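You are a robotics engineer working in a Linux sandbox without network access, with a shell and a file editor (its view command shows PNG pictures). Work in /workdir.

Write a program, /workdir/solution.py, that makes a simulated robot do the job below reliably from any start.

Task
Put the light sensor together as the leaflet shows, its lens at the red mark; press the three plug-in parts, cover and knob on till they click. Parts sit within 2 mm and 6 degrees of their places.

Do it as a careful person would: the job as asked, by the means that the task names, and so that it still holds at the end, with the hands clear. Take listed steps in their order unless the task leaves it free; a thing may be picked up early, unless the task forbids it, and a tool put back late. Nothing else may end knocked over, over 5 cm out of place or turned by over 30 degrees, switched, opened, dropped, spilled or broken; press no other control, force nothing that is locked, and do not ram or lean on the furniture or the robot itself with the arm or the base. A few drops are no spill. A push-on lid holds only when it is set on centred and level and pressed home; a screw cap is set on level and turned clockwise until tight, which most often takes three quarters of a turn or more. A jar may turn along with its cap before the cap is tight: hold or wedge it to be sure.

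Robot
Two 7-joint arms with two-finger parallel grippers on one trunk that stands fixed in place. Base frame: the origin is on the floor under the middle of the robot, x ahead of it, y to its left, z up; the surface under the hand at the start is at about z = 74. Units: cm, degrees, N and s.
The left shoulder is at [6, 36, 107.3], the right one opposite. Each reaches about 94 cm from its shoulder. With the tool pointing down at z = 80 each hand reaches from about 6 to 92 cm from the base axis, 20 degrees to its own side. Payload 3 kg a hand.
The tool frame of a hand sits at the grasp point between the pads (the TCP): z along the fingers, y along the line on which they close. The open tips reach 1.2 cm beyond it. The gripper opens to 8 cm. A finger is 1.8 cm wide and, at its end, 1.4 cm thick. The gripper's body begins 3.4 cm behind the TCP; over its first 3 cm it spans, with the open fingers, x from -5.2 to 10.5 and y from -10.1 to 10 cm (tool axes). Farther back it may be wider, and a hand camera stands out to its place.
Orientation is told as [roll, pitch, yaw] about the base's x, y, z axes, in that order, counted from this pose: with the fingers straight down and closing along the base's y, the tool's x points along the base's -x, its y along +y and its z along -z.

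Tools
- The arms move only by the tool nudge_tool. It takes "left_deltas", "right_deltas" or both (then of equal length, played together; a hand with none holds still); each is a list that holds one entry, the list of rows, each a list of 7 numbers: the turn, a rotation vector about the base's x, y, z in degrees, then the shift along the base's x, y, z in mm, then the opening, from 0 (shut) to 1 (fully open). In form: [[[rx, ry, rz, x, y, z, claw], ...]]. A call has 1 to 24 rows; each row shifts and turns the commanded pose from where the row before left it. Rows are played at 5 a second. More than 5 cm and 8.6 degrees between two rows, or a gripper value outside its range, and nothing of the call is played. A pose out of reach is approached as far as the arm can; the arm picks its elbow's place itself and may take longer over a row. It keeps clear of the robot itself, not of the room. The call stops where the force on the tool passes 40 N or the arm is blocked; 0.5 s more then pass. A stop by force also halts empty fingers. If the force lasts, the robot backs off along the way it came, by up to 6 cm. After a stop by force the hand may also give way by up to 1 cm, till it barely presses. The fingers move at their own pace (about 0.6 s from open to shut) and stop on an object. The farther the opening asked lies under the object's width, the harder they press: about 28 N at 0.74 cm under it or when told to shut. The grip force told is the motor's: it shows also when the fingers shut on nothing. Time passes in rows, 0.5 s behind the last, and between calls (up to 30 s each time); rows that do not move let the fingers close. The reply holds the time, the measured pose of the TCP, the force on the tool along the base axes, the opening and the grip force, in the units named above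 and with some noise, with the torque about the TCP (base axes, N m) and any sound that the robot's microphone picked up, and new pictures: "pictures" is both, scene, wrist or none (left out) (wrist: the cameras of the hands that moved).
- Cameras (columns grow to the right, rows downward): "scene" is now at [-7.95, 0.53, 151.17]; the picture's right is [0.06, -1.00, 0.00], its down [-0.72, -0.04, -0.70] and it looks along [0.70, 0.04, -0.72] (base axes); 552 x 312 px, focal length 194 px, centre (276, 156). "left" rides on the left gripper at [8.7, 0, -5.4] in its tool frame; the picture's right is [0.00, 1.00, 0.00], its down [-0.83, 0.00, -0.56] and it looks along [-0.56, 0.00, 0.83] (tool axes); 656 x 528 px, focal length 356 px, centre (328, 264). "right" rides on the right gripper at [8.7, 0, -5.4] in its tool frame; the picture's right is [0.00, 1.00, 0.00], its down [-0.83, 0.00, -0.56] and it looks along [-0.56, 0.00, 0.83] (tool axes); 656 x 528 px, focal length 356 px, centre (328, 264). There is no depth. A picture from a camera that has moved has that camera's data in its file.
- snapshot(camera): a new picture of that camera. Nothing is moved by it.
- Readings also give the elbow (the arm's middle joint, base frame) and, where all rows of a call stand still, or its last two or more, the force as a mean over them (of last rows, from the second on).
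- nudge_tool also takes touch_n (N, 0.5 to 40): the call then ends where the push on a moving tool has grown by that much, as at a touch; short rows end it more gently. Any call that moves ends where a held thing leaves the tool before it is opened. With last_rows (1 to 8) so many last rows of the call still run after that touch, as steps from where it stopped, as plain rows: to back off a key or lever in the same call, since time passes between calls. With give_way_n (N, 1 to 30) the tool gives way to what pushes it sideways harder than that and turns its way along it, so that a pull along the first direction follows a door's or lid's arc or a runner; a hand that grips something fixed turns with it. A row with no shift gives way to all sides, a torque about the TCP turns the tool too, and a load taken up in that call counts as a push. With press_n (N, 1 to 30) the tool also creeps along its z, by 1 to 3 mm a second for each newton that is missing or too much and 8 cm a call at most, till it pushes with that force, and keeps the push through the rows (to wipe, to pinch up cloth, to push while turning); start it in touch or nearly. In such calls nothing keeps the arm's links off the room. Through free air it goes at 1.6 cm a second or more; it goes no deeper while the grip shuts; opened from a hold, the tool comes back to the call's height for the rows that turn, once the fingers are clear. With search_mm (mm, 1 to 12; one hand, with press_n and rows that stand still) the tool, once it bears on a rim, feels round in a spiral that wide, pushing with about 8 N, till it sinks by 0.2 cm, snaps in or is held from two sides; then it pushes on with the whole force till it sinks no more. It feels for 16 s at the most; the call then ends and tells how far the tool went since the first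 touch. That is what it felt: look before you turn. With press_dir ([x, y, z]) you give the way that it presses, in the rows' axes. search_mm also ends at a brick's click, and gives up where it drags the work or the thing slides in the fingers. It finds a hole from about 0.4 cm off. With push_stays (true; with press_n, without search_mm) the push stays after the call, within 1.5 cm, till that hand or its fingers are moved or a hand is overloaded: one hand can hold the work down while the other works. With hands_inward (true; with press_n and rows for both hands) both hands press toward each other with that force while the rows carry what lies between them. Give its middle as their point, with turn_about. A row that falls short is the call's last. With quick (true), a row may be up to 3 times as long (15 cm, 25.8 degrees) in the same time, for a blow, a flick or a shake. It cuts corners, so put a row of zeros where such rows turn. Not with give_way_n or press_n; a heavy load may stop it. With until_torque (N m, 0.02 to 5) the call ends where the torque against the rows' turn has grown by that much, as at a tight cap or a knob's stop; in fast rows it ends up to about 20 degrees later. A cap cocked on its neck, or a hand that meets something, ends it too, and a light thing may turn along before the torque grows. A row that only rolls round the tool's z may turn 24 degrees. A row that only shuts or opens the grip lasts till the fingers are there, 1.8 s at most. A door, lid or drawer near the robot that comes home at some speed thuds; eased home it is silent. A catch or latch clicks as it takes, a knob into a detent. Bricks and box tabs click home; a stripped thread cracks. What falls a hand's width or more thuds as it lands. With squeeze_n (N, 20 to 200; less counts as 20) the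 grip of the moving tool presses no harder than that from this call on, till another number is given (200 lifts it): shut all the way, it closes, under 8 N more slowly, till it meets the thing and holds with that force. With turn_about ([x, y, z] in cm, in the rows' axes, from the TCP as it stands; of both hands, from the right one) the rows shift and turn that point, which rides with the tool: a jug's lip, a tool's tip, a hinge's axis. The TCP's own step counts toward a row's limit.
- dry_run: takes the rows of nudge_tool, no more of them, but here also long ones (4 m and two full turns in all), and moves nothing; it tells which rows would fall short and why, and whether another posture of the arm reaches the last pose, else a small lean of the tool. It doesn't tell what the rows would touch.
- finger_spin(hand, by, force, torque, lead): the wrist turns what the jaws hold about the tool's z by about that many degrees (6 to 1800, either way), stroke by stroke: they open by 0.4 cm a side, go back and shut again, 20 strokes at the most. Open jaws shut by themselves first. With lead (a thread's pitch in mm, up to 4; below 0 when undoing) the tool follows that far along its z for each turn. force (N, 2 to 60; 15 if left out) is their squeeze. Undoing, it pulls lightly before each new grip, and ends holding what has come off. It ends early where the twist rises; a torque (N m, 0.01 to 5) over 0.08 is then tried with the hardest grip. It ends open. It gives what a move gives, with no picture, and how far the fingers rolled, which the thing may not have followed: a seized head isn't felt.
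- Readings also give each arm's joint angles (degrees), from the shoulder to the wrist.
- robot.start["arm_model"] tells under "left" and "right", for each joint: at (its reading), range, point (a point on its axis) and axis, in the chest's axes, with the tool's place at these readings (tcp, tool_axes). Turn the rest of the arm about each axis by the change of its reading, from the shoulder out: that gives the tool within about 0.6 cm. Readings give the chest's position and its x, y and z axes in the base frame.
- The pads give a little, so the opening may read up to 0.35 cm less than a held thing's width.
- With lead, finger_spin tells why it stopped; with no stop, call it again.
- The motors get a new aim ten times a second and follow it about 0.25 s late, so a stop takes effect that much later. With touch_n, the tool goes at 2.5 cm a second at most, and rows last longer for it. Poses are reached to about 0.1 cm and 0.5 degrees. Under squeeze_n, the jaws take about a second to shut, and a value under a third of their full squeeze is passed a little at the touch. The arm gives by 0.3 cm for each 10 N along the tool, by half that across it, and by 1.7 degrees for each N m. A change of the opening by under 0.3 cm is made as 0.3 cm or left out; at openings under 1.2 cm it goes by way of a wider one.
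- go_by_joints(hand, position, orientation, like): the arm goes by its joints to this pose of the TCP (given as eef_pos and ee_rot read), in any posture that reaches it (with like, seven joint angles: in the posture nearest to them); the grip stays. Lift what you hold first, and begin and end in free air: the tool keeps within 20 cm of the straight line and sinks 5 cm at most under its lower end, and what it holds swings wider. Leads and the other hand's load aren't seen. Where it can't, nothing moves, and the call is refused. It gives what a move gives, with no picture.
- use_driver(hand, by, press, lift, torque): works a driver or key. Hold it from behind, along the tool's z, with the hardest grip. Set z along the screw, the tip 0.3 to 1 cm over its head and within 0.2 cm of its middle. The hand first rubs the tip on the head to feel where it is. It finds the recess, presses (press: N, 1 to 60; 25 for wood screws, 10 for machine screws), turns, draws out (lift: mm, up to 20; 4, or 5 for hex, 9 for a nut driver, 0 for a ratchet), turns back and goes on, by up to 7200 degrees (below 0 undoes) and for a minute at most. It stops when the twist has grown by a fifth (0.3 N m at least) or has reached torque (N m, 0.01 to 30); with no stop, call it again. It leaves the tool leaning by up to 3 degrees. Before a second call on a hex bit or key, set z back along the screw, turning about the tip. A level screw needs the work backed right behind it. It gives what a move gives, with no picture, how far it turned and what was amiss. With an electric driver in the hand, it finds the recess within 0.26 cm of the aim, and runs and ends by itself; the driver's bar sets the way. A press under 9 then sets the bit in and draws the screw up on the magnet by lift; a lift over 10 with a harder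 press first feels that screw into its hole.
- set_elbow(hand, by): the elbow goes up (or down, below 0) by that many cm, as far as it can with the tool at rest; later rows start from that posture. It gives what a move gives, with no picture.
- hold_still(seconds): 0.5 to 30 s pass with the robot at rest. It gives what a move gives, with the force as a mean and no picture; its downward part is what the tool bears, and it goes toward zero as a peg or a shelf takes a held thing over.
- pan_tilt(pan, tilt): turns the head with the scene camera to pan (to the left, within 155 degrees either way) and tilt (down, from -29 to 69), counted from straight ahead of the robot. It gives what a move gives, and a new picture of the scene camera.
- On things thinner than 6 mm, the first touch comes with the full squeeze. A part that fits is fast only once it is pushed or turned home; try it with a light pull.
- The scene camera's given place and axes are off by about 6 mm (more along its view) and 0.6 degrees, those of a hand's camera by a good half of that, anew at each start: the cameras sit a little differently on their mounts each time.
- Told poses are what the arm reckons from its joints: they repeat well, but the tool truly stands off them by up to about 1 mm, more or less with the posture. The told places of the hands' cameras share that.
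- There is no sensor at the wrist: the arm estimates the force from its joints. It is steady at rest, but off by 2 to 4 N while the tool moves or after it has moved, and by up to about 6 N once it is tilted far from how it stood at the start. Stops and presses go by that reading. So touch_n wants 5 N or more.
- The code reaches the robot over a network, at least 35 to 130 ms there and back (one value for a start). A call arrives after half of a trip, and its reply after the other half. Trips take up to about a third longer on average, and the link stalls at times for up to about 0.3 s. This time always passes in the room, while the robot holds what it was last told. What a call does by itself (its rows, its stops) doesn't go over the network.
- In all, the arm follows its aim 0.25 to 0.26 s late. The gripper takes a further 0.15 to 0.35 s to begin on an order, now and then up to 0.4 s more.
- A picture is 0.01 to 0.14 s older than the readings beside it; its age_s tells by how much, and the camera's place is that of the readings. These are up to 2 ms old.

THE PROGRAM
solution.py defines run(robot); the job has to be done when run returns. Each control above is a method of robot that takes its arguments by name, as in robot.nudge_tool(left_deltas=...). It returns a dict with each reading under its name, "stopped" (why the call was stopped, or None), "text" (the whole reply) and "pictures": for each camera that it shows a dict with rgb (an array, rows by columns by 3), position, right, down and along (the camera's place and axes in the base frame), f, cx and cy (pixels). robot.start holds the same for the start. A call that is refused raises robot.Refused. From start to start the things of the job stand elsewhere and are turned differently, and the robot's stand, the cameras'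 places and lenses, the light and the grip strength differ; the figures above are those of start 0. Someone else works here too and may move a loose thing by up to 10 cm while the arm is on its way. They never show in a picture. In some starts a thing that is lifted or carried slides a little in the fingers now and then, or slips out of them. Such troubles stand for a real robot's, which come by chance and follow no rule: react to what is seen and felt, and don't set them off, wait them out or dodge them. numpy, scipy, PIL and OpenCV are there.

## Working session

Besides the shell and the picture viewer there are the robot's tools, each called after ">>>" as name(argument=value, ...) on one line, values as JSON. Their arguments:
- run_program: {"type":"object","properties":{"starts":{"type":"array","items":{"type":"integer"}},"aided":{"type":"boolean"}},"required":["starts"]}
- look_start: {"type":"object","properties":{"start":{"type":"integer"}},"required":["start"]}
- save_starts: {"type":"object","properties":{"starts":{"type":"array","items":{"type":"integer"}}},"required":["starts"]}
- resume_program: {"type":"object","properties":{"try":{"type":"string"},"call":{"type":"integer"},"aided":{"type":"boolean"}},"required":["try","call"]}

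Start 0 reads:
t: 0.0
left_eef_pos: [55.15, 19.4, 106.21]
left_ee_rot: [0.0, 0.0, 0.1]
left_force: [0.0, 0.0, 0.0]
left_moment: [0.0, 0.0, 0.0]
left_grip_width: 8.0
left_grip_force: 0.2
left_joint angles: [12.7, -4.3, 5.8, 125.0, 0.5, 59.3, 18.4]
left_elbow: [11.51, 33.9, 139.39]
right_eef_pos: [48.36, -27.97, 104.68]
right_ee_rot: [0.0, 0.0, 0.0]
right_force: [0.0, 0.0, 0.0]
right_moment: [0.0, 0.0, 0.0]
right_grip_width: 8.0
right_grip_force: 0.1
right_joint angles: [5.6, -18.5, 4.9, 142.3, 1.9, 56.2, 9.2]
right_elbow: [3.69, -35.5, 139.9]
chest position: [-0.02, -0.01, 107.29]
chest axes: [[1.0, 0.0, 0.0], [0.0, 1.0, 0.0], [0.0, 0.0, 1.0]]
head pan, tilt: [3.5, 45.8]
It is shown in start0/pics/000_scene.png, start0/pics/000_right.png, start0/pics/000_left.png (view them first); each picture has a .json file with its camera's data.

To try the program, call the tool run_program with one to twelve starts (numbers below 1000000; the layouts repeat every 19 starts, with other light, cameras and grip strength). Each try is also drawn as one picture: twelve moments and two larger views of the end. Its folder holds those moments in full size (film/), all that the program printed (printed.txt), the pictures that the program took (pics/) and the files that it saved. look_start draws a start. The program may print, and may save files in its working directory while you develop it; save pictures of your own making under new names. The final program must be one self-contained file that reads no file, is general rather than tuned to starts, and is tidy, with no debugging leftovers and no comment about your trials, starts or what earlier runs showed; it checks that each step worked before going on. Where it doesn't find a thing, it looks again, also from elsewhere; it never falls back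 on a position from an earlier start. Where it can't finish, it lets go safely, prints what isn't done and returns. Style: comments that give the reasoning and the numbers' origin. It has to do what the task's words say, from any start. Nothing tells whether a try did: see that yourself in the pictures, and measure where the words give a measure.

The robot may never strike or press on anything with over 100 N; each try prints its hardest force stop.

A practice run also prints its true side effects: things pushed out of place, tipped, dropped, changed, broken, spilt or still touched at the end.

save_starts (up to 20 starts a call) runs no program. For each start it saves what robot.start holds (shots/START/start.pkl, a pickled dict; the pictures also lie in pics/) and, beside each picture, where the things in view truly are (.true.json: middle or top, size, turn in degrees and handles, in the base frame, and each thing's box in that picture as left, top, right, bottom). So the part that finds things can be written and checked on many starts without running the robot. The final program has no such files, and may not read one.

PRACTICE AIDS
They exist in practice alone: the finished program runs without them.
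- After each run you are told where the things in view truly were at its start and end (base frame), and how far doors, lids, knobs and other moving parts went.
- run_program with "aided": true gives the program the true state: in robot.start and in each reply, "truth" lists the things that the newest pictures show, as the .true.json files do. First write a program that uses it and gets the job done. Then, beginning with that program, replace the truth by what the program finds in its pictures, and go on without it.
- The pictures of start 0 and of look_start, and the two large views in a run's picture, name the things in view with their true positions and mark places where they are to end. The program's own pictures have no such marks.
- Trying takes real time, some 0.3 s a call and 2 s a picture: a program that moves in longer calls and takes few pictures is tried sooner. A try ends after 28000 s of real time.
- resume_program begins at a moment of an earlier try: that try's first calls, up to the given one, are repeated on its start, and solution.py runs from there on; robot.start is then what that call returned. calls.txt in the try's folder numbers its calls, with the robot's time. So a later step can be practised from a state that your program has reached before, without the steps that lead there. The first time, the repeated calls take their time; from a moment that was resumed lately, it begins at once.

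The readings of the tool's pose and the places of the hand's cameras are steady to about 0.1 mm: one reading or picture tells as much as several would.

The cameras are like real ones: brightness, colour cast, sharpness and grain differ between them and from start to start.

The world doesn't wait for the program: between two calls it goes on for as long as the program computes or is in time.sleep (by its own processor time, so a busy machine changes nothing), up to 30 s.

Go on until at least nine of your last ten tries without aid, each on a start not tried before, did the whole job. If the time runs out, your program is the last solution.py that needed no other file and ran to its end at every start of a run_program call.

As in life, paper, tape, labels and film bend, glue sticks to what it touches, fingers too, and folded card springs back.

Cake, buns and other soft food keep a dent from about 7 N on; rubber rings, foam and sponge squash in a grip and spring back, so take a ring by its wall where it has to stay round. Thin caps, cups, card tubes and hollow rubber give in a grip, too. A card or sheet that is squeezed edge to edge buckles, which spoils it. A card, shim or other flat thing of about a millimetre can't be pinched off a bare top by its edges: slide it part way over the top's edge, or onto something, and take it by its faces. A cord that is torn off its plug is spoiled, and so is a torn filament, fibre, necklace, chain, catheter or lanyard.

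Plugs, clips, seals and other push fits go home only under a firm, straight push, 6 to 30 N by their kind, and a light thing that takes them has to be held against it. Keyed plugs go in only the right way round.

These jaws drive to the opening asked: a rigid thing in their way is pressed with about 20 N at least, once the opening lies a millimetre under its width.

```bash
cd /workdir; ls -laR . | head -60; cat start0/pics/*.json; nproc; python3 -V
```

```text
.:
total 16
drwxr-xr-x  4 agent agent 4096 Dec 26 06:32 .
drwxr-xr-x 22 root  root  4096 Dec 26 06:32 ..
drwxr-xr-x  2 agent agent 4096 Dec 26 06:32 pics
drwxr-xr-x  3 agent agent 4096 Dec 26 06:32 start0

./pics:
total 8
drwxr-xr-x 2 agent agent 4096 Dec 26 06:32 .
drwxr-xr-x 4 agent agent 4096 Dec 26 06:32 ..

./start0:
total 12
drwxr-xr-x 3 agent agent 4096 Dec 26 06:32 .
drwxr-xr-x 4 agent agent 4096 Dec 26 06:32 ..
drwxr-xr-x 2 agent agent 4096 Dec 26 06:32 pics

./start0/pics:
total 1072
drwxr-xr-x 2 agent agent   4096 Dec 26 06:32 .
drwxr-xr-x 3 agent agent   4096 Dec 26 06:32 ..
-rw-r--r-- 1 agent agent    194 Jan  1  1970 000_left.json
-rw-r--r-- 1 agent agent 460971 Jan  1  1970 000_left.png
-rw-r--r-- 1 agent agent    193 Jan  1  1970 000_right.json
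-rw-r--r-- 1 agent agent 353527 Jan  1  1970 000_right.png
-rw-r--r-- 1 agent agent    194 Jan  1  1970 000_scene.json
-rw-r--r-- 1 agent agent 255028 Jan  1  1970 000_scene.png
{"position": [46.4, 19.32, 111.58], "right": [0.0004, 1.0, -0.0002], "down": [0.8262, -0.0002, 0.5634], "along": [0.5634, -0.0004, -0.8262], "f": 355.7, "cx": 328.0, "cy": 264.0, "age_s": 0.091}{"position": [39.77, -27.93, 109.97], "right": [0.0013, 1.0, 0.0002], "down": [0.8261, -0.0012, 0.5635], "along": [0.5635, -0.0006, -0.8261], "f": 355.7, "cx": 328.0, "cy": 264.0, "age_s": 0.1}{"position": [-7.95, 0.53, 151.17], "right": [0.0617, -0.9981, 0.0], "down": [-0.7161, -0.0443, -0.6966], "along": [0.6953, 0.043, -0.7174], "f": 193.5, "cx": 276.0, "cy": 156.0, "age_s": 0.072}2
Python 3.13.15
```

View /workdir/start0/pics/000_scene.png

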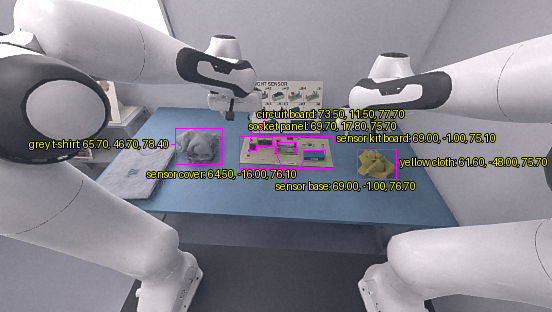

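View /workdir/start0/pics/000_right.png

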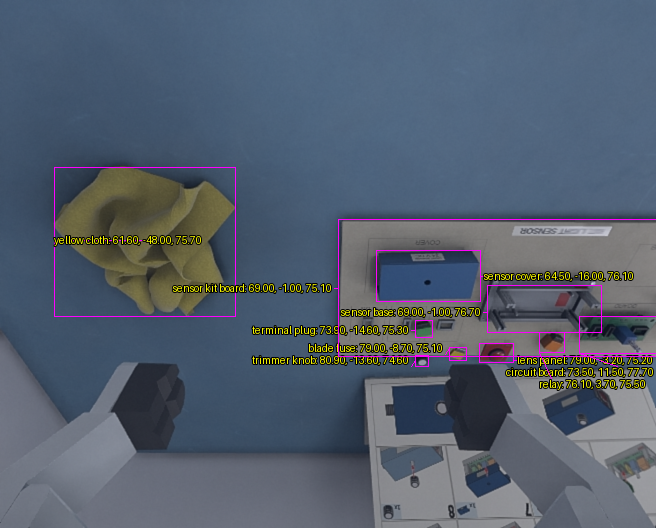

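View /workdir/start0/pics/000_left.png

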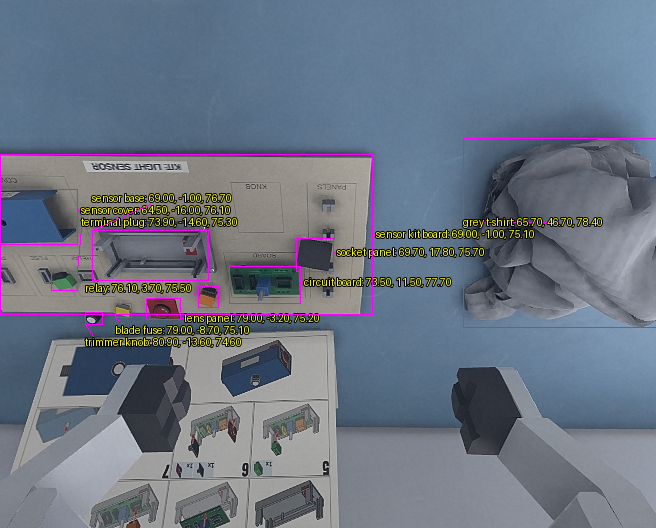

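>>> save_starts(starts=[0,1,2,3,4,5,6,7,8,9,10,11,12,13,14,15,16,17,18])

```text
shots/0: start.pkl, pics/000_scene.true.json, pics/000_right.true.json, pics/000_left.true.json
shots/1: start.pkl, pics/000_scene.true.json, pics/000_right.true.json, pics/000_left.true.json
shots/2: start.pkl, pics/000_scene.true.json, pics/000_right.true.json, pics/000_left.true.json
shots/3: start.pkl, pics/000_scene.true.json, pics/000_right.true.json, pics/000_left.true.json
shots/4: start.pkl, pics/000_scene.true.json, pics/000_right.true.json, pics/000_left.true.json
shots/5: start.pkl, pics/000_scene.true.json, pics/000_right.true.json, pics/000_left.true.json
shots/6: start.pkl, pics/000_scene.true.json, pics/000_right.true.json, pics/000_left.true.json
shots/7: start.pkl, pics/000_scene.true.json, pics/000_right.true.json, pics/000_left.true.json
shots/8: start.pkl, pics/000_scene.true.json, pics/000_right.true.json, pics/000_left.true.json
shots/9: start.pkl, pics/000_scene.true.json, pics/000_right.true.json, pics/000_left.true.json
shots/10: start.pkl, pics/000_scene.true.json, pics/000_right.true.json, pics/000_left.true.json
shots/11: start.pkl, pics/000_scene.true.json, pics/000_right.true.json, pics/000_left.true.json
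shots/12: start.pkl, pics/000_scene.true.json, pics/000_right.true.json, pics/000_left.true.json
shots/13: start.pkl, pics/000_scene.true.json, pics/000_right.true.json, pics/000_left.true.json
shots/14: start.pkl, pics/000_scene.true.json, pics/000_right.true.json, pics/000_left.true.json
shots/15: start.pkl, pics/000_scene.true.json, pics/000_right.true.json, pics/000_left.true.json
shots/16: start.pkl, pics/000_scene.true.json, pics/000_right.true.json, pics/000_left.true.json
shots/17: start.pkl, pics/000_scene.true.json, pics/000_right.true.json, pics/000_left.true.json
shots/18: start.pkl, pics/000_scene.true.json, pics/000_right.true.json, pics/000_left.true.json
```

```bash
cd /workdir; ls shots/0 shots/0/pics; cat shots/0/pics/000_left.true.json; echo; cat shots/0/pics/000_scene.true.json; python3 -c "
import pickle
d=pickle.load(open('shots/0/start.pkl','rb'))
for k,v in d.items():
    if k=='pictures':
        for c,p in v.items(): print(c,{a:(b.shape if hasattr(b,'shape') and b.size>10 else b) for a,b in p.items()})
    else: print(k,repr(v))
"; pip list 2>/dev/null
```

```text
shots/0:
pics
start.pkl

shots/0/pics:
000_left.json
000_left.png
000_left.true.json
000_right.json
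000_right.png
000_right.true.json
000_scene.json
000_scene.png
000_scene.true.json
{"time_s": 0.0, "things": [{"name": "lens panel", "centre": [79.0, -3.2, 75.2], "size": [0.9, 3.9, 3.4], "yaw": 179.0, "tilt": 90, "foot_top_z": [74.8, 75.7], "box": [146, 298, 180, 319]}, {"name": "socket panel", "centre": [69.7, 17.8, 75.7], "size": [1.6, 3.9, 3.4], "yaw": -12.0, "tilt": 41, "foot_top_z": [73.9, 77.5], "box": [296, 238, 333, 271]}, {"name": "circuit board", "centre": [73.5, 11.5, 77.7], "size": [8.6, 4.4, 4.2], "yaw": -90.0, "tilt": 0, "foot_top_z": [75.6, 79.8], "box": [229, 266, 300, 303]}, {"name": "relay", "centre": [76.1, 3.7, 75.5], "size": [2.0, 1.5, 2.3], "yaw": 68.0, "tilt": 90, "foot_top_z": [74.8, 76.3], "box": [198, 286, 218, 307]}, {"name": "blade fuse", "centre": [79.0, -8.7, 75.1], "size": [0.5, 1.9, 1.9], "yaw": -117.0, "tilt": 90, "foot_top_z": [74.8, 75.3], "box": [115, 303, 131, 317]}, {"name": "terminal plug", "centre": [73.9, -14.6, 75.3], "size": [1.1, 2.0, 2.1], "yaw": -165.0, "tilt": 90, "foot_top_z": [74.8, 75.9], "box": [51, 271, 77, 290]}, {"name": "sensor cover", "centre": [64.5, -16.0, 76.1], "size": [11.0, 5.2, 2.7], "yaw": -88.0, "tilt": 0, "foot_top_z": [74.8, 77.5], "box": [0, 189, 77, 244]}, {"name": "trimmer knob", "centre": [80.9, -13.6, 74.6], "size": [1.6, 1.6, 1.3], "yaw": 179.0, "tilt": 0, "foot_top_z": [74.0, 75.3], "box": [85, 312, 102, 324]}, {"name": "yellow cloth", "centre": [61.6, -48.0, 75.7], "corners": [[56.8, -57.1, 74.1], [69.6, -53.5, 74.1], [71.7, -45.4, 74.8], [56.7, -37.9, 74.1]], "top_z": 79.5, "own_corners": [[71.7, -45.4, 74.8], [69.6, -53.5, 74.1], [56.4, -51.5, 74.1], [56.7, -37.9, 74.1]], "lies_open": 0.29}, {"name": "sensor base", "centre": [69.0, -1.0, 76.7], "size": [11.0, 5.2, 3.8], "yaw": -90.0, "tilt": 0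, "foot_top_z": [74.8, 78.6], "box": [92, 230, 208, 280]}, {"name": "sensor kit board", "centre": [69.0, -1.0, 75.1], "size": [50.0, 22.0, 2.2], "yaw": -90.0, "tilt": 0, "foot_top_z": [74.0, 76.2], "box": [0, 154, 372, 314]}, {"name": "grey t-shirt", "centre": [65.7, 46.7, 78.4], "corners": [[58.2, 53.0, 80.1], [58.6, 37.7, 74.3], [80.5, 40.2, 74.7], [75.8, 55.2, 74.2]], "top_z": 88.4, "own_corners": [[66.6, 37.3, 74.4], [63.8, 47.7, 74.2], [78.6, 38.6, 75.2], [59.8, 39.8, 74.1]], "lies_open": 0.12, "neck": [69.0, 57.7, 74.4], "box": [463, 138, 656, 327]}]}
{"time_s": 0.0, "things": [{"name": "lens panel", "centre": [79.0, -3.2, 75.2], "size": [0.9, 3.9, 3.4], "yaw": 179.0, "tilt": 90, "foot_top_z": [74.8, 75.7]}, {"name": "socket panel", "centre": [69.7, 17.8, 75.7], "size": [1.6, 3.9, 3.4], "yaw": -12.0, "tilt": 41, "foot_top_z": [73.9, 77.5], "box": [249, 143, 256, 150]}, {"name": "circuit board", "centre": [73.5, 11.5, 77.7], "size": [8.6, 4.4, 4.2], "yaw": -90.0, "tilt": 0, "foot_top_z": [75.6, 79.8], "box": [257, 137, 272, 146]}, {"name": "relay", "centre": [76.1, 3.7, 75.5], "size": [2.0, 1.5, 2.3], "yaw": 68.0, "tilt": 90, "foot_top_z": [74.8, 76.3]}, {"name": "blade fuse", "centre": [79.0, -8.7, 75.1], "size": [0.5, 1.9, 1.9], "yaw": -117.0, "tilt": 90, "foot_top_z": [74.8, 75.3]}, {"name": "terminal plug", "centre": [73.9, -14.6, 75.3], "size": [1.1, 2.0, 2.1], "yaw": -165.0, "tilt": 90, "foot_top_z": [74.8, 75.9]}, {"name": "sensor cover", "centre": [64.5, -16.0, 76.1], "size": [11.0, 5.2, 2.7], "yaw": -88.0, "tilt": 0, "foot_top_z": [74.8, 77.5], "box": [303, 150, 325, 161]}, {"name": "trimmer knob", "centre": [80.9, -13.6, 74.6], "size": [1.6, 1.6, 1.3], "yaw": 179.0, "tilt": 0, "foot_top_z": [74.0, 75.3]}, {"name": "yellow cloth", "centre": [61.6, -48.0, 75.7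], "corners": [[56.8, -57.1, 74.1], [69.6, -53.5, 74.1], [71.7, -45.4, 74.8], [56.7, -37.9, 74.1]], "top_z": 79.5, "own_corners": [[71.7, -45.4, 74.8], [69.6, -53.5, 74.1], [56.4, -51.5, 74.1], [56.7, -37.9, 74.1]], "lies_open": 0.29, "box": [357, 149, 396, 179]}, {"name": "sensor base", "centre": [69.0, -1.0, 76.7], "size": [11.0, 5.2, 3.8], "yaw": -90.0, "tilt": 0, "foot_top_z": [74.8, 78.6], "box": [276, 142, 296, 153]}, {"name": "sensor kit board", "centre": [69.0, -1.0, 75.1], "size": [50.0, 22.0, 2.2], "yaw": -90.0, "tilt": 0, "foot_top_z": [74.0, 76.2], "box": [239, 136, 333, 168]}, {"name": "grey t-shirt", "centre": [65.7, 46.7, 78.4], "corners": [[58.2, 53.0, 80.1], [58.6, 37.7, 74.3], [80.5, 40.2, 74.7], [75.8, 55.2, 74.2]], "top_z": 88.4, "own_corners": [[66.6, 37.3, 74.4], [63.8, 47.7, 74.2], [78.6, 38.6, 75.2], [59.8, 39.8, 74.1]], "lies_open": 0.12, "neck": [69.0, 57.7, 74.4], "box": [175, 128, 222, 164]}]}stopped None
text 't: 0.0\nleft_eef_pos: [55.15, 19.4, 106.21]\nleft_ee_rot: [0.0, 0.0, 0.1]\nleft_force: [0.0, 0.0, 0.0]\nleft_moment: [0.0, 0.0, 0.0]\nleft_grip_width: 8.0\nleft_grip_force: 0.2\nleft_joint angles: [12.7, -4.3, 5.8, 125.0, 0.5, 59.3, 18.4]\nleft_elbow: [11.51, 33.9, 139.39]\nright_eef_pos: [48.36, -27.97, 104.68]\nright_ee_rot: [0.0, 0.0, 0.0]\nright_force: [0.0, 0.0, 0.0]\nright_moment: [0.0, 0.0, 0.0]\nright_grip_width: 8.0\nright_grip_force: 0.1\nright_joint angles: [5.6, -18.5, 4.9, 142.3, 1.9, 56.2, 9.2]\nright_elbow: [3.69, -35.5, 139.9]\nchest position: [-0.02, -0.01, 107.29]\nchest axes: [[1.0, 0.0, 0.0], [0.0, 1.0, 0.0], [0.0, 0.0, 1.0]]\nhead pan, tilt: [3.5, 45.8]'
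t 0.0
left_eef_pos [55.15, 19.4, 106.21]
left_ee_rot [0.0, 0.0, 0.1]
left_force [0.0, 0.0, 0.0]
left_moment [0.0, 0.0, 0.0]
left_grip_width 8.0
left_grip_force 0.2
left_joint angles [12.7, -4.3, 5.8, 125.0, 0.5, 59.3, 18.4]
left_elbow [11.51, 33.9, 139.39]
right_eef_pos [48.36, -27.97, 104.68]
right_ee_rot [0.0, 0.0, 0.0]
right_force [0.0, 0.0, 0.0]
right_moment [0.0, 0.0, 0.0]
right_grip_width 8.0
right_grip_force 0.1
right_joint angles [5.6, -18.5, 4.9, 142.3, 1.9, 56.2, 9.2]
right_elbow [3.69, -35.5, 139.9]
chest position [-0.02, -0.01, 107.29]
chest axes [[1.0, 0.0, 0.0], [0.0, 1.0, 0.0], [0.0, 0.0, 1.0]]
head pan, tilt [3.5, 45.8]
scene {'position': array([ -7.95,   0.53, 151.17]), 'right': array([ 0.0617, -0.9981,  0.    ]), 'down': array([-0.7161, -0.0443, -0.6966]), 'along': array([ 0.6953,  0.043 , -0.7174]), 'f': 193.5, 'cx': 276.0, 'cy': 156.0, 'age_s': 0.072, 'rgb': (312, 552, 3)}
right {'position': array([ 39.77, -27.93, 109.97]), 'right': array([1.3e-03, 1.0e+00, 2.0e-04]), 'down': array([ 0.8261, -0.0012,  0.5635]), 'along': array([ 5.635e-01, -6.000e-04, -8.261e-01]), 'f': 355.7, 'cx': 328.0, 'cy': 264.0, 'age_s': 0.1, 'rgb': (528, 656, 3)}
left {'position': array([ 46.4 ,  19.32, 111.58]), 'right': array([ 4.e-04,  1.e+00, -2.e-04]), 'down': array([ 8.262e-01, -2.000e-04,  5.634e-01]), 'along': array([ 5.634e-01, -4.000e-04, -8.262e-01]), 'f': 355.7, 'cx': 328.0, 'cy': 264.0, 'age_s': 0.091, 'rgb': (528, 656, 3)}
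arm_model {'left': {'at': [12.73, -4.33, 5.84, 125.04, 0.51, 59.27, 18.36], 'range': [[-164.0, 164.0], [-99.0, 99.0], [-164.0, 164.0], [6.0, 174.0], [-164.0, 164.0], [-33.0, 179.0], [-209.0, 119.0]], 'point': [[6.0, 36.0, 0.0], [6.0, 36.0, 0.0], [3.67, 36.53, 31.51], [11.47, 33.9, 32.13], [46.79, 22.15, 19.6], [46.79, 22.15, 19.6], [55.15, 19.39, 8.9]], 'axis': [[0.0, 0.0, -1.0], [0.2203, 0.9754, 0.0], [0.0737, -0.0166, -0.9971], [0.3181, 0.948, 0.0077], [-0.8162, 0.2697, 0.5109], [0.3138, 0.9495, 0.0], [-0.0001, 0.0, 1.0]], 'slides': [False, False, False, False, False, False, False], 'tcp': [55.15, 19.39, -1.1], 'tool_axes': [[-1.0, -0.0013, -0.0001], [-0.0013, 1.0, 0.0], [0.0001, 0.0, -1.0]]}, 'right': {'at': [5.61, -18.52, 4.93, 142.27, 1.9, 56.19, 9.22], 'range': [[-164.0, 164.0], [-99.0, 99.0], [-164.0, 164.0], [6.0, 174.0], [-164.0, 164.0], [-33.0, 179.0], [-209.0, 119.0]], 'point': [[6.0, -36.0, 0.0], [6.0, -36.0, 0.0], [-3.99, -36.98, 29.96], [3.7, -35.51, 32.57], [39.68, -29.39, 18.07], [39.68, -29.39, 18.07], [48.37, -27.97, 7.37]], 'axis': [[0.0, 0.0, 1.0], [-0.0978, 0.9952, 0.0], [-0.3162, -0.0311, 0.9482], [-0.1784, 0.9836, -0.0273], [0.8203, 0.1334, -0.5562], [-0.1603, 0.9871, 0.0003], [0.0002, 0.0003, -1.0]], 'slides': [False, False, False, False, False, False, False], 'tcp': [48.37, -27.97, -2.63], 'tool_axes': [[-1.0, -0.0002, -0.0002], [-0.0002, 1.0, 0.0003], [0.0002, 0.0003, -1.0]]}}
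```

```bash
cd /workdir; cat > tab.py <<'E'
import json,glob,pickle
for s in range(19):
    th={}
    for c in ['scene','left','right']:
        for t in json.load(open(f'shots/{s}/pics/000_{c}.true.json'))['things']: th[t['name']]=t
    d=pickle.load(open(f'shots/{s}/start.pkl','rb'))
    print('==',s,d['left_eef_pos'],d['right_eef_pos'],d['left_ee_rot'],d['head pan, tilt'],d['chest position'], d['pictures']['left']['f'],d['pictures']['right']['f'])
    for n in sorted(th):
        t=th[n]
        print('   ',n,t['centre'],t.get('size'),t.get('yaw'),t.get('tilt'),t.get('foot_top_z'))
E
python3 tab.py; python3 -c "import cv2,scipy,numpy;print(cv2.__version__,scipy.__version__,numpy.__version__)"; python3 -c "import matplotlib"; python3 -c "import numba"; which gcc; free -g
```

```text
== 0 [55.15, 19.4, 106.21] [48.36, -27.97, 104.68] [0.0, 0.0, 0.1] [3.5, 45.8] [-0.02, -0.01, 107.29] 355.7 355.7
    blade fuse [79.0, -8.7, 75.1] [0.5, 1.9, 1.9] -117.0 90 [74.8, 75.3]
    circuit board [73.5, 11.5, 77.7] [8.6, 4.4, 4.2] -90.0 0 [75.6, 79.8]
    grey t-shirt [65.7, 46.7, 78.4] None None None None
    lens panel [79.0, -3.2, 75.2] [0.9, 3.9, 3.4] 179.0 90 [74.8, 75.7]
    relay [76.1, 3.7, 75.5] [2.0, 1.5, 2.3] 68.0 90 [74.8, 76.3]
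    sensor base [69.0, -1.0, 76.7] [11.0, 5.2, 3.8] -90.0 0 [74.8, 78.6]
    sensor cover [64.5, -16.0, 76.1] [11.0, 5.2, 2.7] -88.0 0 [74.8, 77.5]
    sensor kit board [69.0, -1.0, 75.1] [50.0, 22.0, 2.2] -90.0 0 [74.0, 76.2]
    socket panel [69.7, 17.8, 75.7] [1.6, 3.9, 3.4] -12.0 41 [73.9, 77.5]
    terminal plug [73.9, -14.6, 75.3] [1.1, 2.0, 2.1] -165.0 90 [74.8, 75.9]
    trimmer knob [80.9, -13.6, 74.6] [1.6, 1.6, 1.3] 179.0 0 [74.0, 75.3]
    yellow cloth [61.6, -48.0, 75.7] None None None None
== 1 [53.06, 26.26, 106.58] [51.42, -23.78, 106.56] [0.0, -0.1, 0.0] [4.7, 44.1] [-0.0, 0.01, 107.31] 355.7 355.7
    blade fuse [76.7, -20.7, 75.1] [0.5, 1.9, 1.9] -38.0 90 [74.8, 75.3]
    circuit board [73.5, 11.5, 77.7] [8.6, 4.4, 4.2] -90.0 0 [75.6, 79.8]
    grey t-shirt [65.7, 46.7, 78.4] None None None None
    lens panel [66.5, 16.0, 75.2] [0.9, 3.9, 3.4] 148.0 90 [74.8, 75.7]
    relay [68.0, 7.2, 75.5] [2.0, 1.5, 2.3] 0.0 90 [74.8, 76.3]
    sensor base [69.0, -1.0, 76.7] [11.0, 5.2, 3.8] -90.0 0 [74.8, 78.6]
    sensor cover [78.1, -3.4, 76.1] [11.0, 5.2, 2.7] -96.0 0 [74.8, 77.5]
    sensor kit board [69.0, -1.0, 75.1] [50.0, 22.0, 2.2] -90.0 0 [74.0, 76.2]
    socket panel [77.6, 8.8, 75.7] [1.6, 3.9, 3.4] 161.0 41 [73.9, 77.5]
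    terminal plug [63.9, 9.5, 75.3] [1.1, 2.0, 2.1] -25.0 90 [74.8, 75.9]
    trimmer knob [69.8, -9.5, 75.4] [1.6, 1.6, 1.3] -12.0 0 [74.8, 76.1]
    yellow cloth [61.6, -47.9, 75.7] None None None None
== 2 [46.65, 22.26, 107.92] [64.09, -27.88, 100.52] [0.0, 0.0, 0.0] [-21.6, 43.3] [-0.01, 0.01, 107.31] 355.7 355.7
    blade fuse [65.4, -10.5, 75.1] [0.5, 1.9, 1.9] -102.0 90 [74.8, 75.3]
    circuit board [74.5, 18.5, 76.9] [8.6, 4.4, 4.2] -88.0 0 [74.8, 79.0]
    grey t-shirt [60.7, 46.7, 78.4] None None None None
    lens panel [63.5, 10.9, 75.2] [0.9, 3.9, 3.4] -175.0 90 [74.8, 75.7]
    relay [74.3, 6.5, 75.5] [2.0, 1.5, 2.3] -165.0 90 [74.8, 76.3]
    sensor base [64.0, -1.0, 76.7] [11.0, 5.2, 3.8] -90.0 0 [74.8, 78.6]
    sensor cover [59.5, -16.0, 76.1] [11.0, 5.2, 2.7] -88.0 0 [74.8, 77.5]
    sensor kit board [64.0, -1.0, 75.1] [50.0, 22.0, 2.2] -90.0 0 [74.0, 76.2]
    sensor leaflet [89.8, -0.5, 87.3] [42.0, 19.3, 26.5] -94.0 0 [74.0, 100.5]
    socket panel [59.9, 18.1, 75.7] [1.6, 3.9, 3.4] 104.0 41 [73.9, 77.5]
    terminal plug [69.1, -14.6, 75.3] [1.1, 2.0, 2.1] -120.0 90 [74.8, 75.9]
    trimmer knob [74.4, -14.4, 75.4] [1.6, 1.6, 1.3] -57.0 0 [74.8, 76.1]
    yellow cloth [56.6, -47.9, 75.7] None None None None
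== 3 [43.06, 28.36, 106.5] [50.89, -8.96, 102.51] [0.0, 0.0, 0.1] [6.8, 45.8] [0.01, 0.01, 107.31] 355.7 355.7
    blade fuse [77.1, 11.5, 74.3] [0.5, 1.9, 1.9] 22.0 90 [74.0, 74.5]
    circuit board [70.7, 23.1, 77.6] [8.6, 4.4, 4.2] -143.0 10 [74.8, 80.4]
    grey t-shirt [60.7, 56.7, 78.4] None None None None
    lens panel [60.4, 24.9, 75.2] [0.9, 3.9, 3.4] 141.0 90 [74.8, 75.7]
    relay [59.8, 20.7, 75.5] [2.0, 1.5, 2.3] -1.0 90 [74.8, 76.3]
    sensor base [64.0, 9.0, 76.7] [11.0, 5.2, 3.8] -90.0 0 [74.8, 78.6]
    sensor cover [59.5, -6.0, 76.1] [11.0, 5.2, 2.7] -88.0 0 [74.8, 77.5]
    sensor kit board [64.0, 9.0, 75.1] [50.0, 22.0, 2.2] -90.0 0 [74.0, 76.2]
    socket panel [77.1, 9.4, 74.8] [1.6, 3.9, 3.4] 136.0 90 [74.0, 75.6]
    terminal plug [68.3, 0.9, 75.3] [1.1, 2.0, 2.1] 169.0 90 [74.8, 75.9]
    trimmer knob [69.4, 12.9, 75.4] [1.6, 1.6, 1.3] 46.0 0 [74.8, 76.1]
    yellow cloth [56.6, -37.9, 75.7] None None None None
== 4 [55.1, 30.64, 105.31] [54.99, -18.41, 108.79] [-0.1, 0.1, 0.1] [1.1, 46.4] [-0.02, -0.0, 107.29] 355.7 355.7
    blade fuse [67.2, -9.0, 75.1] [0.5, 1.9, 1.9] -100.0 90 [74.8, 75.3]
    circuit board [74.6, 20.3, 76.9] [8.6, 4.4, 4.2] 90.0 0 [74.8, 79.0]
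    grey t-shirt [60.7, 46.7, 78.4] None None None None
    lens panel [68.6, 15.5, 75.7] [0.9, 3.9, 3.4] 90.0 65 [74.5, 76.8]
    relay [74.5, -10.7, 75.5] [2.0, 1.5, 2.3] -133.0 90 [74.8, 76.3]
    sensor base [64.0, -1.0, 76.7] [11.0, 5.2, 3.8] -90.0 0 [74.8, 78.6]
    sensor cover [59.1, -22.4, 76.1] [11.0, 5.2, 2.7] -125.0 0 [74.8, 77.5]
    sensor kit board [64.0, -1.0, 75.1] [50.0, 22.0, 2.2] -90.0 0 [74.0, 76.2]
    socket panel [62.0, 17.1, 75.6] [1.6, 3.9, 3.4] 99.0 90 [74.7, 76.5]
    terminal plug [73.0, 2.0, 75.3] [1.1, 2.0, 2.1] 157.0 90 [74.8, 75.9]
    trimmer knob [70.3, -12.6, 75.4] [1.6, 1.6, 1.3] 139.0 0 [74.8, 76.1]
    yellow cloth [56.6, -47.9, 75.7] None None None None
== 5 [60.0, 20.46, 107.66] [56.2, -23.75, 101.2] [0.0, -0.1, 0.1] [-6.6, 43.9] [0.0, -0.0, 107.3] 355.7 355.7
    blade fuse [81.7, -16.1, 74.3] [0.5, 1.9, 1.9] -149.0 90 [74.0, 74.5]
    circuit board [75.4, 10.7, 77.5] [8.6, 4.4, 4.2] -175.0 14 [74.8, 80.1]
    grey t-shirt [65.7, 41.7, 78.4] None None None None
    lens panel [73.5, 14.9, 76.5] [0.9, 3.9, 3.4] -90.0 2 [74.8, 78.3]
    relay [82.0, -10.1, 75.1] [2.0, 1.5, 2.3] 91.0 180 [74.0, 76.3]
    sensor base [69.0, -6.0, 76.7] [11.0, 5.2, 3.8] -90.0 0 [74.8, 78.6]
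    sensor cover [66.7, -27.2, 76.1] [11.0, 5.2, 2.7] -111.0 0 [74.8, 77.5]
    sensor kit board [69.0, -6.0, 75.1] [50.0, 22.0, 2.2] -90.0 0 [74.0, 76.2]
    socket panel [65.0, 13.8, 76.5] [1.6, 3.9, 3.4] -90.0 2 [74.8, 78.3]
    terminal plug [76.8, -17.4, 75.3] [1.1, 2.0, 2.1] -47.0 90 [74.8, 75.9]
    trimmer knob [75.2, -5.1, 75.4] [1.6, 1.6, 1.3] 171.0 0 [74.8, 76.1]
    yellow cloth [61.6, -52.9, 75.7] None None None None
== 6 [59.72, 23.84, 100.0] [63.34, -29.38, 108.82] [0.0, 0.0, 0.0] [5.0, 47.9] [0.0, 0.01, 107.3] 355.7 355.7
    blade fuse [76.3, -21.2, 74.3] [0.5, 1.9, 1.9] -14.0 90 [74.0, 74.5]
    circuit board [62.9, 11.7, 76.9] [8.6, 4.4, 4.2] -55.0 0 [74.8, 79.0]
    grey t-shirt [60.7, 46.7, 78.4] None None None None
    lens panel [73.9, 16.1, 75.2] [0.9, 3.9, 3.4] 176.0 90 [74.8, 75.7]
    relay [73.3, -17.0, 75.5] [2.0, 1.5, 2.3] 155.0 90 [74.8, 76.3]
    sensor base [64.0, -1.0, 76.7] [11.0, 5.2, 3.8] -90.0 0 [74.8, 78.6]
    sensor cover [61.4, -14.3, 76.1] [11.0, 5.2, 2.7] -89.0 0 [74.8, 77.5]
    sensor kit board [64.0, -1.0, 75.1] [50.0, 22.0, 2.2] -90.0 0 [74.0, 76.2]
    sensor leaflet [89.3, 2.1, 87.3] [42.0, 19.3, 26.5] -89.0 0 [74.0, 100.5]
    socket panel [73.1, 1.3, 75.7] [1.6, 3.9, 3.4] -74.0 41 [73.9, 77.5]
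    terminal plug [71.5, -7.2, 75.3] [1.1, 2.0, 2.1] 159.0 90 [74.8, 75.9]
    trimmer knob [76.5, 10.8, 74.8] [1.6, 1.6, 1.3] -95.0 90 [73.8, 75.7]
    yellow cloth [56.6, -48.0, 75.7] None None None None
== 7 [53.35, 31.33, 102.01] [48.11, -6.4, 102.58] [0.0, 0.1, 0.0] [12.1, 49.7] [-0.01, 0.01, 107.32] 355.7 355.7
    blade fuse [76.1, 12.6, 74.3] [0.5, 1.9, 1.9] 26.0 90 [74.0, 74.5]
    circuit board [68.5, 21.5, 77.7] [8.6, 4.4, 4.2] -90.0 0 [75.6, 79.8]
    grey t-shirt [60.7, 56.7, 78.4] None None None None
    lens panel [65.2, 30.2, 76.5] [0.9, 3.9, 3.4] 116.0 10 [74.7, 78.2]
    relay [74.4, -7.7, 75.5] [2.0, 1.5, 2.3] -171.0 90 [74.8, 76.3]
    sensor base [64.0, 9.0, 76.7] [11.0, 5.2, 3.8] -90.0 0 [74.8, 78.6]
    sensor cover [59.7, -8.9, 76.1] [11.0, 5.2, 2.7] -130.0 0 [74.8, 77.5]
    sensor kit board [64.0, 9.0, 75.1] [50.0, 22.0, 2.2] -90.0 0 [74.0, 76.2]
    socket panel [60.6, 24.9, 75.7] [1.6, 3.9, 3.4] -147.0 41 [73.9, 77.5]
    terminal plug [71.5, 9.1, 75.3] [1.1, 2.0, 2.1] -42.0 90 [74.8, 75.9]
    trimmer knob [58.8, 0.1, 75.4] [1.6, 1.6, 1.3] 143.0 0 [74.8, 76.1]
    yellow cloth [56.6, -38.0, 75.7] None None None None
== 8 [63.93, 24.98, 100.08] [55.75, -31.68, 106.77] [0.0, 0.0, 0.0] [0.0, 44.6] [-0.0, 0.01, 107.29] 355.7 355.7
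    blade fuse [71.1, -16.3, 75.1] [0.5, 1.9, 1.9] 38.0 90 [74.8, 75.3]
    circuit board [73.9, 5.5, 77.1] [8.6, 4.4, 4.2] -72.0 10 [74.5, 79.8]
    grey t-shirt [60.7, 46.7, 78.4] None None None None
    lens panel [74.1, 14.8, 75.2] [0.9, 3.9, 3.4] 172.0 90 [74.8, 75.7]
    relay [76.3, -5.1, 75.0] [2.0, 1.5, 2.3] -81.0 61 [73.7, 76.2]
    sensor base [64.0, -1.0, 76.7] [11.0, 5.2, 3.8] -90.0 0 [74.8, 78.6]
    sensor cover [60.8, -19.7, 76.1] [11.0, 5.2, 2.7] 78.0 0 [74.8, 77.5]
    sensor kit board [64.0, -1.0, 75.1] [50.0, 22.0, 2.2] -90.0 0 [74.0, 76.2]
    sensor leaflet [90.3, -2.6, 87.3] [42.0, 19.3, 26.5] -89.0 0 [74.0, 100.5]
    socket panel [59.5, 14.8, 75.7] [1.6, 3.9, 3.4] -103.0 41 [73.9, 77.5]
    terminal plug [67.2, -19.7, 75.3] [1.1, 2.0, 2.1] -46.0 90 [74.8, 75.9]
    trimmer knob [71.2, -7.1, 75.4] [1.6, 1.6, 1.3] -117.0 0 [74.8, 76.1]
    yellow cloth [56.6, -48.0, 75.7] None None None None
== 9 [48.75, 22.5, 106.45] [63.86, -24.28, 99.76] [0.0, 0.1, 0.0] [-0.1, 44.8] [0.01, 0.01, 107.29] 355.7 355.7
    blade fuse [79.7, 11.3, 75.1] [0.5, 1.9, 1.9] -3.0 90 [74.8, 75.3]
    circuit board [75.5, 16.4, 76.9] [8.6, 4.4, 4.2] 177.0 0 [74.8, 79.0]
    grey t-shirt [65.7, 51.7, 78.4] None None None None
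    lens panel [79.1, -0.3, 75.2] [0.9, 3.9, 3.4] -178.0 90 [74.8, 75.7]
    relay [75.6, 8.5, 75.5] [2.0, 1.5, 2.3] -136.0 90 [74.8, 76.3]
    sensor base [69.0, 4.0, 76.7] [11.0, 5.2, 3.8] -90.0 0 [74.8, 78.6]
    sensor cover [65.0, -7.3, 76.1] [11.0, 5.2, 2.7] 171.0 0 [74.8, 77.5]
    sensor kit board [69.0, 4.0, 75.1] [50.0, 22.0, 2.2] -90.0 0 [74.0, 76.2]
    socket panel [63.0, 22.2, 75.7] [1.6, 3.9, 3.4] 160.0 41 [73.9, 77.5]
    terminal plug [69.4, -14.9, 75.3] [1.1, 2.0, 2.1] 115.0 90 [74.8, 75.9]
    trimmer knob [73.9, 4.9, 75.4] [1.6, 1.6, 1.3] -87.0 0 [74.8, 76.1]
    yellow cloth [61.6, -42.9, 75.7] None None None None
== 10 [65.67, 16.34, 109.53] [60.07, -31.29, 103.63] [0.0, 0.0, 0.1] [-6.3, 45.3] [-0.01, -0.01, 107.3] 355.7 355.7
    blade fuse [66.5, -16.1, 75.1] [0.5, 1.9, 1.9] -77.0 90 [74.8, 75.3]
    circuit board [73.6, -6.9, 76.9] [8.6, 4.4, 4.2] -87.0 0 [74.8, 79.0]
    grey t-shirt [60.7, 41.7, 78.4] None None None None
    lens panel [70.5, 6.6, 75.2] [0.9, 3.9, 3.4] 84.0 90 [74.8, 75.7]
    relay [62.6, 8.7, 75.5] [2.0, 1.5, 2.3] -60.0 90 [74.8, 76.3]
    sensor base [64.0, -6.0, 76.7] [11.0, 5.2, 3.8] -90.0 0 [74.8, 78.6]
    sensor cover [60.6, -23.0, 76.1] [11.0, 5.2, 2.7] 96.0 0 [74.8, 77.5]
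    sensor kit board [64.0, -6.0, 75.1] [50.0, 22.0, 2.2] -90.0 0 [74.0, 76.2]
    sensor leaflet [90.9, 1.8, 87.3] [42.0, 19.3, 26.5] -93.0 0 [74.0, 100.5]
    socket panel [61.1, 4.9, 75.7] [1.6, 3.9, 3.4] 53.0 41 [73.9, 77.5]
    terminal plug [71.4, -17.7, 75.3] [1.1, 2.0, 2.1] -89.0 90 [74.8, 75.9]
    trimmer knob [74.6, 1.5, 75.4] [1.6, 1.6, 1.3] 168.0 0 [74.8, 76.1]
    yellow cloth [56.6, -52.9, 75.7] None None None None
== 11 [61.69, 19.48, 105.6] [60.55, -31.92, 109.38] [0.0, 0.0, 0.0] [3.0, 46.6] [-0.01, 0.02, 107.3] 355.7 355.7
    blade fuse [78.5, -22.8, 75.1] [0.5, 1.9, 1.9] 37.0 90 [74.8, 75.3]
    circuit board [65.3, 12.1, 76.9] [8.6, 4.4, 4.2] -161.0 0 [74.8, 79.0]
    grey t-shirt [65.7, 46.7, 78.4] None None None None
    lens panel [74.3, 16.7, 75.2] [0.9, 3.9, 3.4] 7.0 90 [74.8, 75.7]
    relay [74.2, 3.1, 75.5] [2.0, 1.5, 2.3] -21.0 90 [74.8, 76.3]
    sensor base [69.0, -1.0, 76.7] [11.0, 5.2, 3.8] -90.0 0 [74.8, 78.6]
    sensor cover [64.3, -21.2, 76.1] [11.0, 5.2, 2.7] -103.0 0 [74.8, 77.5]
    sensor kit board [69.0, -1.0, 75.1] [50.0, 22.0, 2.2] -90.0 0 [74.0, 76.2]
    socket panel [78.1, 14.4, 75.7] [1.6, 3.9, 3.4] -2.0 41 [73.9, 77.5]
    terminal plug [78.3, -2.7, 75.3] [1.1, 2.0, 2.1] 2.0 90 [74.8, 75.9]
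    trimmer knob [78.4, -14.1, 75.4] [1.6, 1.6, 1.3] -177.0 0 [74.8, 76.1]
    yellow cloth [61.6, -47.9, 75.7] None None None None
== 12 [57.99, 27.8, 107.94] [58.27, -18.56, 105.05] [0.0, 0.0, 0.0] [0.0, 44.8] [-0.01, -0.01, 107.3] 355.7 355.7
    blade fuse [75.5, -2.3, 75.1] [0.5, 1.9, 1.9] 138.0 90 [74.8, 75.3]
    circuit board [75.0, 18.4, 77.6] [8.6, 4.4, 4.2] -144.0 10 [74.8, 80.5]
    grey t-shirt [65.7, 51.7, 78.4] None None None None
    lens panel [76.7, 10.0, 75.2] [0.9, 3.9, 3.4] 60.0 90 [74.8, 75.7]
    relay [67.0, 13.7, 75.5] [2.0, 1.5, 2.3] 3.0 90 [74.8, 76.3]
    sensor base [69.0, 4.0, 76.7] [11.0, 5.2, 3.8] -90.0 0 [74.8, 78.6]
    sensor cover [64.8, -15.9, 76.1] [11.0, 5.2, 2.7] -146.0 0 [74.8, 77.5]
    sensor kit board [69.0, 4.0, 75.1] [50.0, 22.0, 2.2] -90.0 0 [74.0, 76.2]
    socket panel [65.0, 23.8, 76.5] [1.6, 3.9, 3.4] -90.0 2 [74.8, 78.3]
    terminal plug [81.7, -4.2, 74.5] [1.1, 2.0, 2.1] -30.0 90 [74.0, 75.1]
    trimmer knob [71.8, -6.3, 75.4] [1.6, 1.6, 1.3] 124.0 0 [74.8, 76.1]
    yellow cloth [61.6, -42.9, 75.7] None None None None
== 13 [53.64, 23.62, 106.54] [60.14, -17.82, 102.67] [0.0, 0.1, 0.1] [-4.5, 44.2] [0.02, 0.0, 107.31] 355.7 355.7
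    blade fuse [84.5, 8.3, 75.1] [0.5, 1.9, 1.9] -16.0 90 [74.8, 75.3]
    circuit board [78.5, 11.5, 77.7] [8.6, 4.4, 4.2] -90.0 0 [75.6, 79.8]
    grey t-shirt [70.7, 46.7, 78.4] None None None None
    lens panel [78.5, 19.9, 76.5] [0.9, 3.9, 3.4] -90.0 2 [74.8, 78.3]
    relay [81.1, -17.1, 75.5] [2.0, 1.5, 2.3] -87.0 90 [74.8, 76.3]
    sensor base [74.0, -1.0, 76.7] [11.0, 5.2, 3.8] -90.0 0 [74.8, 78.6]
    sensor cover [72.6, -14.0, 76.1] [11.0, 5.2, 2.7] -15.0 0 [74.8, 77.5]
    sensor kit board [74.0, -1.0, 75.1] [50.0, 22.0, 2.2] -90.0 0 [74.0, 76.2]
    socket panel [71.1, 12.6, 75.7] [1.6, 3.9, 3.4] -50.0 41 [73.9, 77.5]
    terminal plug [76.1, -20.4, 75.3] [1.1, 2.0, 2.1] -70.0 90 [74.8, 75.9]
    trimmer knob [79.8, -5.8, 75.4] [1.6, 1.6, 1.3] -124.0 0 [74.8, 76.1]
    yellow cloth [66.6, -47.9, 75.7] None None None None
== 14 [49.97, 13.37, 107.34] [55.92, -29.89, 103.74] [0.0, 0.0, 0.0] [-8.5, 46.8] [-0.0, 0.02, 107.31] 355.7 355.7
    blade fuse [69.6, -13.7, 75.1] [0.5, 1.9, 1.9] -164.0 90 [74.8, 75.3]
    circuit board [72.7, 14.5, 77.3] [8.6, 4.4, 4.2] 174.0 10 [74.5, 80.1]
    lens panel [70.4, -2.2, 75.2] [0.9, 3.9, 3.4] -140.0 90 [74.8, 75.7]
    relay [74.8, -12.0, 75.5] [2.0, 1.5, 2.3] -142.0 90 [74.8, 76.3]
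    sensor base [64.0, -1.0, 76.7] [11.0, 5.2, 3.8] -90.0 0 [74.8, 78.6]
    sensor cover [59.6, -21.9, 76.1] [11.0, 5.2, 2.7] -176.0 0 [74.8, 77.5]
    sensor kit board [64.0, -1.0, 75.1] [50.0, 22.0, 2.2] -90.0 0 [74.0, 76.2]
    socket panel [65.1, 13.8, 75.7] [1.6, 3.9, 3.4] 23.0 41 [73.9, 77.5]
    terminal plug [73.0, -15.5, 75.3] [1.1, 2.0, 2.1] -79.0 90 [74.8, 75.9]
    trimmer knob [69.7, 6.9, 75.4] [1.6, 1.6, 1.3] 101.0 0 [74.8, 76.1]
    yellow cloth [56.6, -48.0, 75.7] None None None None
== 15 [46.94, 22.84, 102.18] [56.55, -21.84, 108.69] [0.0, 0.0, 0.0] [5.0, 45.5] [0.0, 0.0, 107.31] 355.7 355.7
    blade fuse [79.2, -5.2, 75.1] [0.5, 1.9, 1.9] -80.0 90 [74.8, 75.3]
    circuit board [68.2, 16.4, 76.9] [8.6, 4.4, 4.2] 1.0 0 [74.8, 79.0]
    grey t-shirt [65.7, 51.7, 78.4] None None None None
    lens panel [79.7, -0.1, 75.2] [0.9, 3.9, 3.4] -176.0 90 [74.8, 75.7]
    relay [82.0, 13.7, 74.7] [2.0, 1.5, 2.3] -77.0 90 [74.0, 75.5]
    sensor base [69.0, 4.0, 76.7] [11.0, 5.2, 3.8] -90.0 0 [74.8, 78.6]
    sensor cover [65.4, -12.1, 76.1] [11.0, 5.2, 2.7] -116.0 0 [74.8, 77.5]
    sensor kit board [69.0, 4.0, 75.1] [50.0, 22.0, 2.2] -90.0 0 [74.0, 76.2]
    socket panel [65.0, 23.8, 76.5] [1.6, 3.9, 3.4] -90.0 2 [74.8, 78.3]
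    terminal plug [79.7, 5.0, 75.3] [1.1, 2.0, 2.1] -8.0 90 [74.8, 75.9]
    trimmer knob [63.8, 11.3, 75.4] [1.6, 1.6, 1.3] -166.0 0 [74.8, 76.1]
    yellow cloth [61.6, -42.9, 75.7] None None None None
== 16 [49.57, 20.23, 102.28] [51.62, -24.7, 103.14] [0.0, 0.0, -0.1] [-6.5, 45.8] [0.0, 0.01, 107.3] 355.7 355.7
    blade fuse [73.8, -2.8, 75.1] [0.5, 1.9, 1.9] 52.0 90 [74.8, 75.3]
    circuit board [73.5, 16.5, 77.7] [8.6, 4.4, 4.2] -90.0 0 [75.6, 79.8]
    grey t-shirt [65.7, 51.7, 78.4] None None None None
    lens panel [63.7, 6.3, 75.2] [0.9, 3.9, 3.4] 3.0 90 [74.8, 75.7]
    relay [66.6, -7.0, 75.5] [2.0, 1.5, 2.3] 104.0 90 [74.8, 76.3]
    sensor base [69.0, 4.0, 76.7] [11.0, 5.2, 3.8] -90.0 0 [74.8, 78.6]
    sensor cover [65.9, -16.6, 76.1] [11.0, 5.2, 2.7] 71.0 0 [74.8, 77.5]
    sensor kit board [69.0, 4.0, 75.1] [50.0, 22.0, 2.2] -90.0 0 [74.0, 76.2]
    socket panel [79.4, 14.7, 75.7] [1.6, 3.9, 3.4] -18.0 41 [73.9, 77.5]
    terminal plug [81.2, 0.7, 74.9] [1.1, 2.0, 2.1] 16.0 72 [73.8, 76.0]
    trimmer knob [75.2, 9.1, 75.4] [1.6, 1.6, 1.3] -73.0 0 [74.8, 76.1]
    yellow cloth [61.6, -43.0, 75.7] None None None None
== 17 [65.46, 22.23, 100.86] [58.06, -27.71, 99.05] [0.0, 0.0, 0.1] [-3.1, 46.2] [0.01, 0.01, 107.31] 355.7 355.7
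    blade fuse [73.3, -14.2, 75.1] [0.5, 1.9, 1.9] 177.0 90 [74.8, 75.3]
    circuit board [65.3, 16.6, 77.4] [8.6, 4.4, 4.2] -117.0 7 [74.8, 80.0]
    grey t-shirt [60.7, 51.7, 78.4] None None None None
    lens panel [73.9, 8.3, 75.2] [0.9, 3.9, 3.4] -178.0 90 [74.8, 75.7]
    relay [71.2, -6.8, 75.5] [2.0, 1.5, 2.3] 127.0 90 [74.8, 76.3]
    sensor base [64.0, 4.0, 76.7] [11.0, 5.2, 3.8] -90.0 0 [74.8, 78.6]
    sensor cover [59.9, -9.9, 76.1] [11.0, 5.2, 2.7] -129.0 0 [74.8, 77.5]
    sensor kit board [64.0, 4.0, 75.1] [50.0, 22.0, 2.2] -90.0 0 [74.0, 76.2]
    sensor leaflet [89.9, 8.3, 87.3] [42.0, 19.3, 26.5] -93.0 0 [74.0, 100.5]
    socket panel [71.5, -3.4, 75.7] [1.6, 3.9, 3.4] -61.0 41 [73.9, 77.5]
    terminal plug [76.3, -12.8, 74.5] [1.1, 2.0, 2.1] -160.0 90 [74.0, 75.1]
    trimmer knob [58.8, 22.5, 75.4] [1.6, 1.6, 1.3] 11.0 0 [74.8, 76.1]
    yellow cloth [56.6, -42.9, 75.7] None None None None
== 18 [51.37, 21.12, 99.74] [46.03, -26.23, 100.86] [0.0, 0.0, -0.1] [-5.1, 46.9] [-0.0, 0.01, 107.3] 355.7 355.7
    blade fuse [72.1, -15.5, 75.1] [0.5, 1.9, 1.9] -78.0 90 [74.8, 75.3]
    circuit board [68.5, 11.5, 77.7] [8.6, 4.4, 4.2] -90.0 0 [75.6, 79.8]
    grey t-shirt [60.7, 46.7, 78.4] None None None None
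    lens panel [62.1, 15.9, 75.2] [0.9, 3.9, 3.4] 32.0 90 [74.8, 75.7]
    relay [71.9, 0.4, 75.5] [2.0, 1.5, 2.3] -47.0 90 [74.8, 76.3]
    sensor base [64.0, -1.0, 76.7] [11.0, 5.2, 3.8] -90.0 0 [74.8, 78.6]
    sensor cover [59.1, -19.5, 76.1] [11.0, 5.2, 2.7] 94.0 0 [74.8, 77.5]
    sensor kit board [64.0, -1.0, 75.1] [50.0, 22.0, 2.2] -90.0 0 [74.0, 76.2]
    socket panel [78.6, 19.7, 75.0] [1.6, 3.9, 3.4] -177.0 141 [73.2, 76.9]
    terminal plug [68.4, -9.2, 75.3] [1.1, 2.0, 2.1] -11.0 90 [74.8, 75.9]
    trimmer knob [61.8, 7.9, 75.4] [1.6, 1.6, 1.3] 169.0 0 [74.8, 76.1]
    yellow cloth [56.6, -48.0, 75.7] None None None None
4.12.0 1.16.1 2.3.5
               total        used        free      shared  buff/cache   available
Mem:               3           0           3           0           0           3
Swap:              0           0           0Traceback (most recent call last):
  File "<string>", line 1, in <module>
    import matplotlib
ModuleNotFoundError: No module named 'matplotlib'
Traceback (most recent call last):
  File "<string>", line 1, in <module>
    import numba
ModuleNotFoundError: No module named 'numba'
which: no gcc in (/usr/local/sbin:/usr/local/bin:/usr/sbin:/usr/bin:/sbin:/bin)
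```

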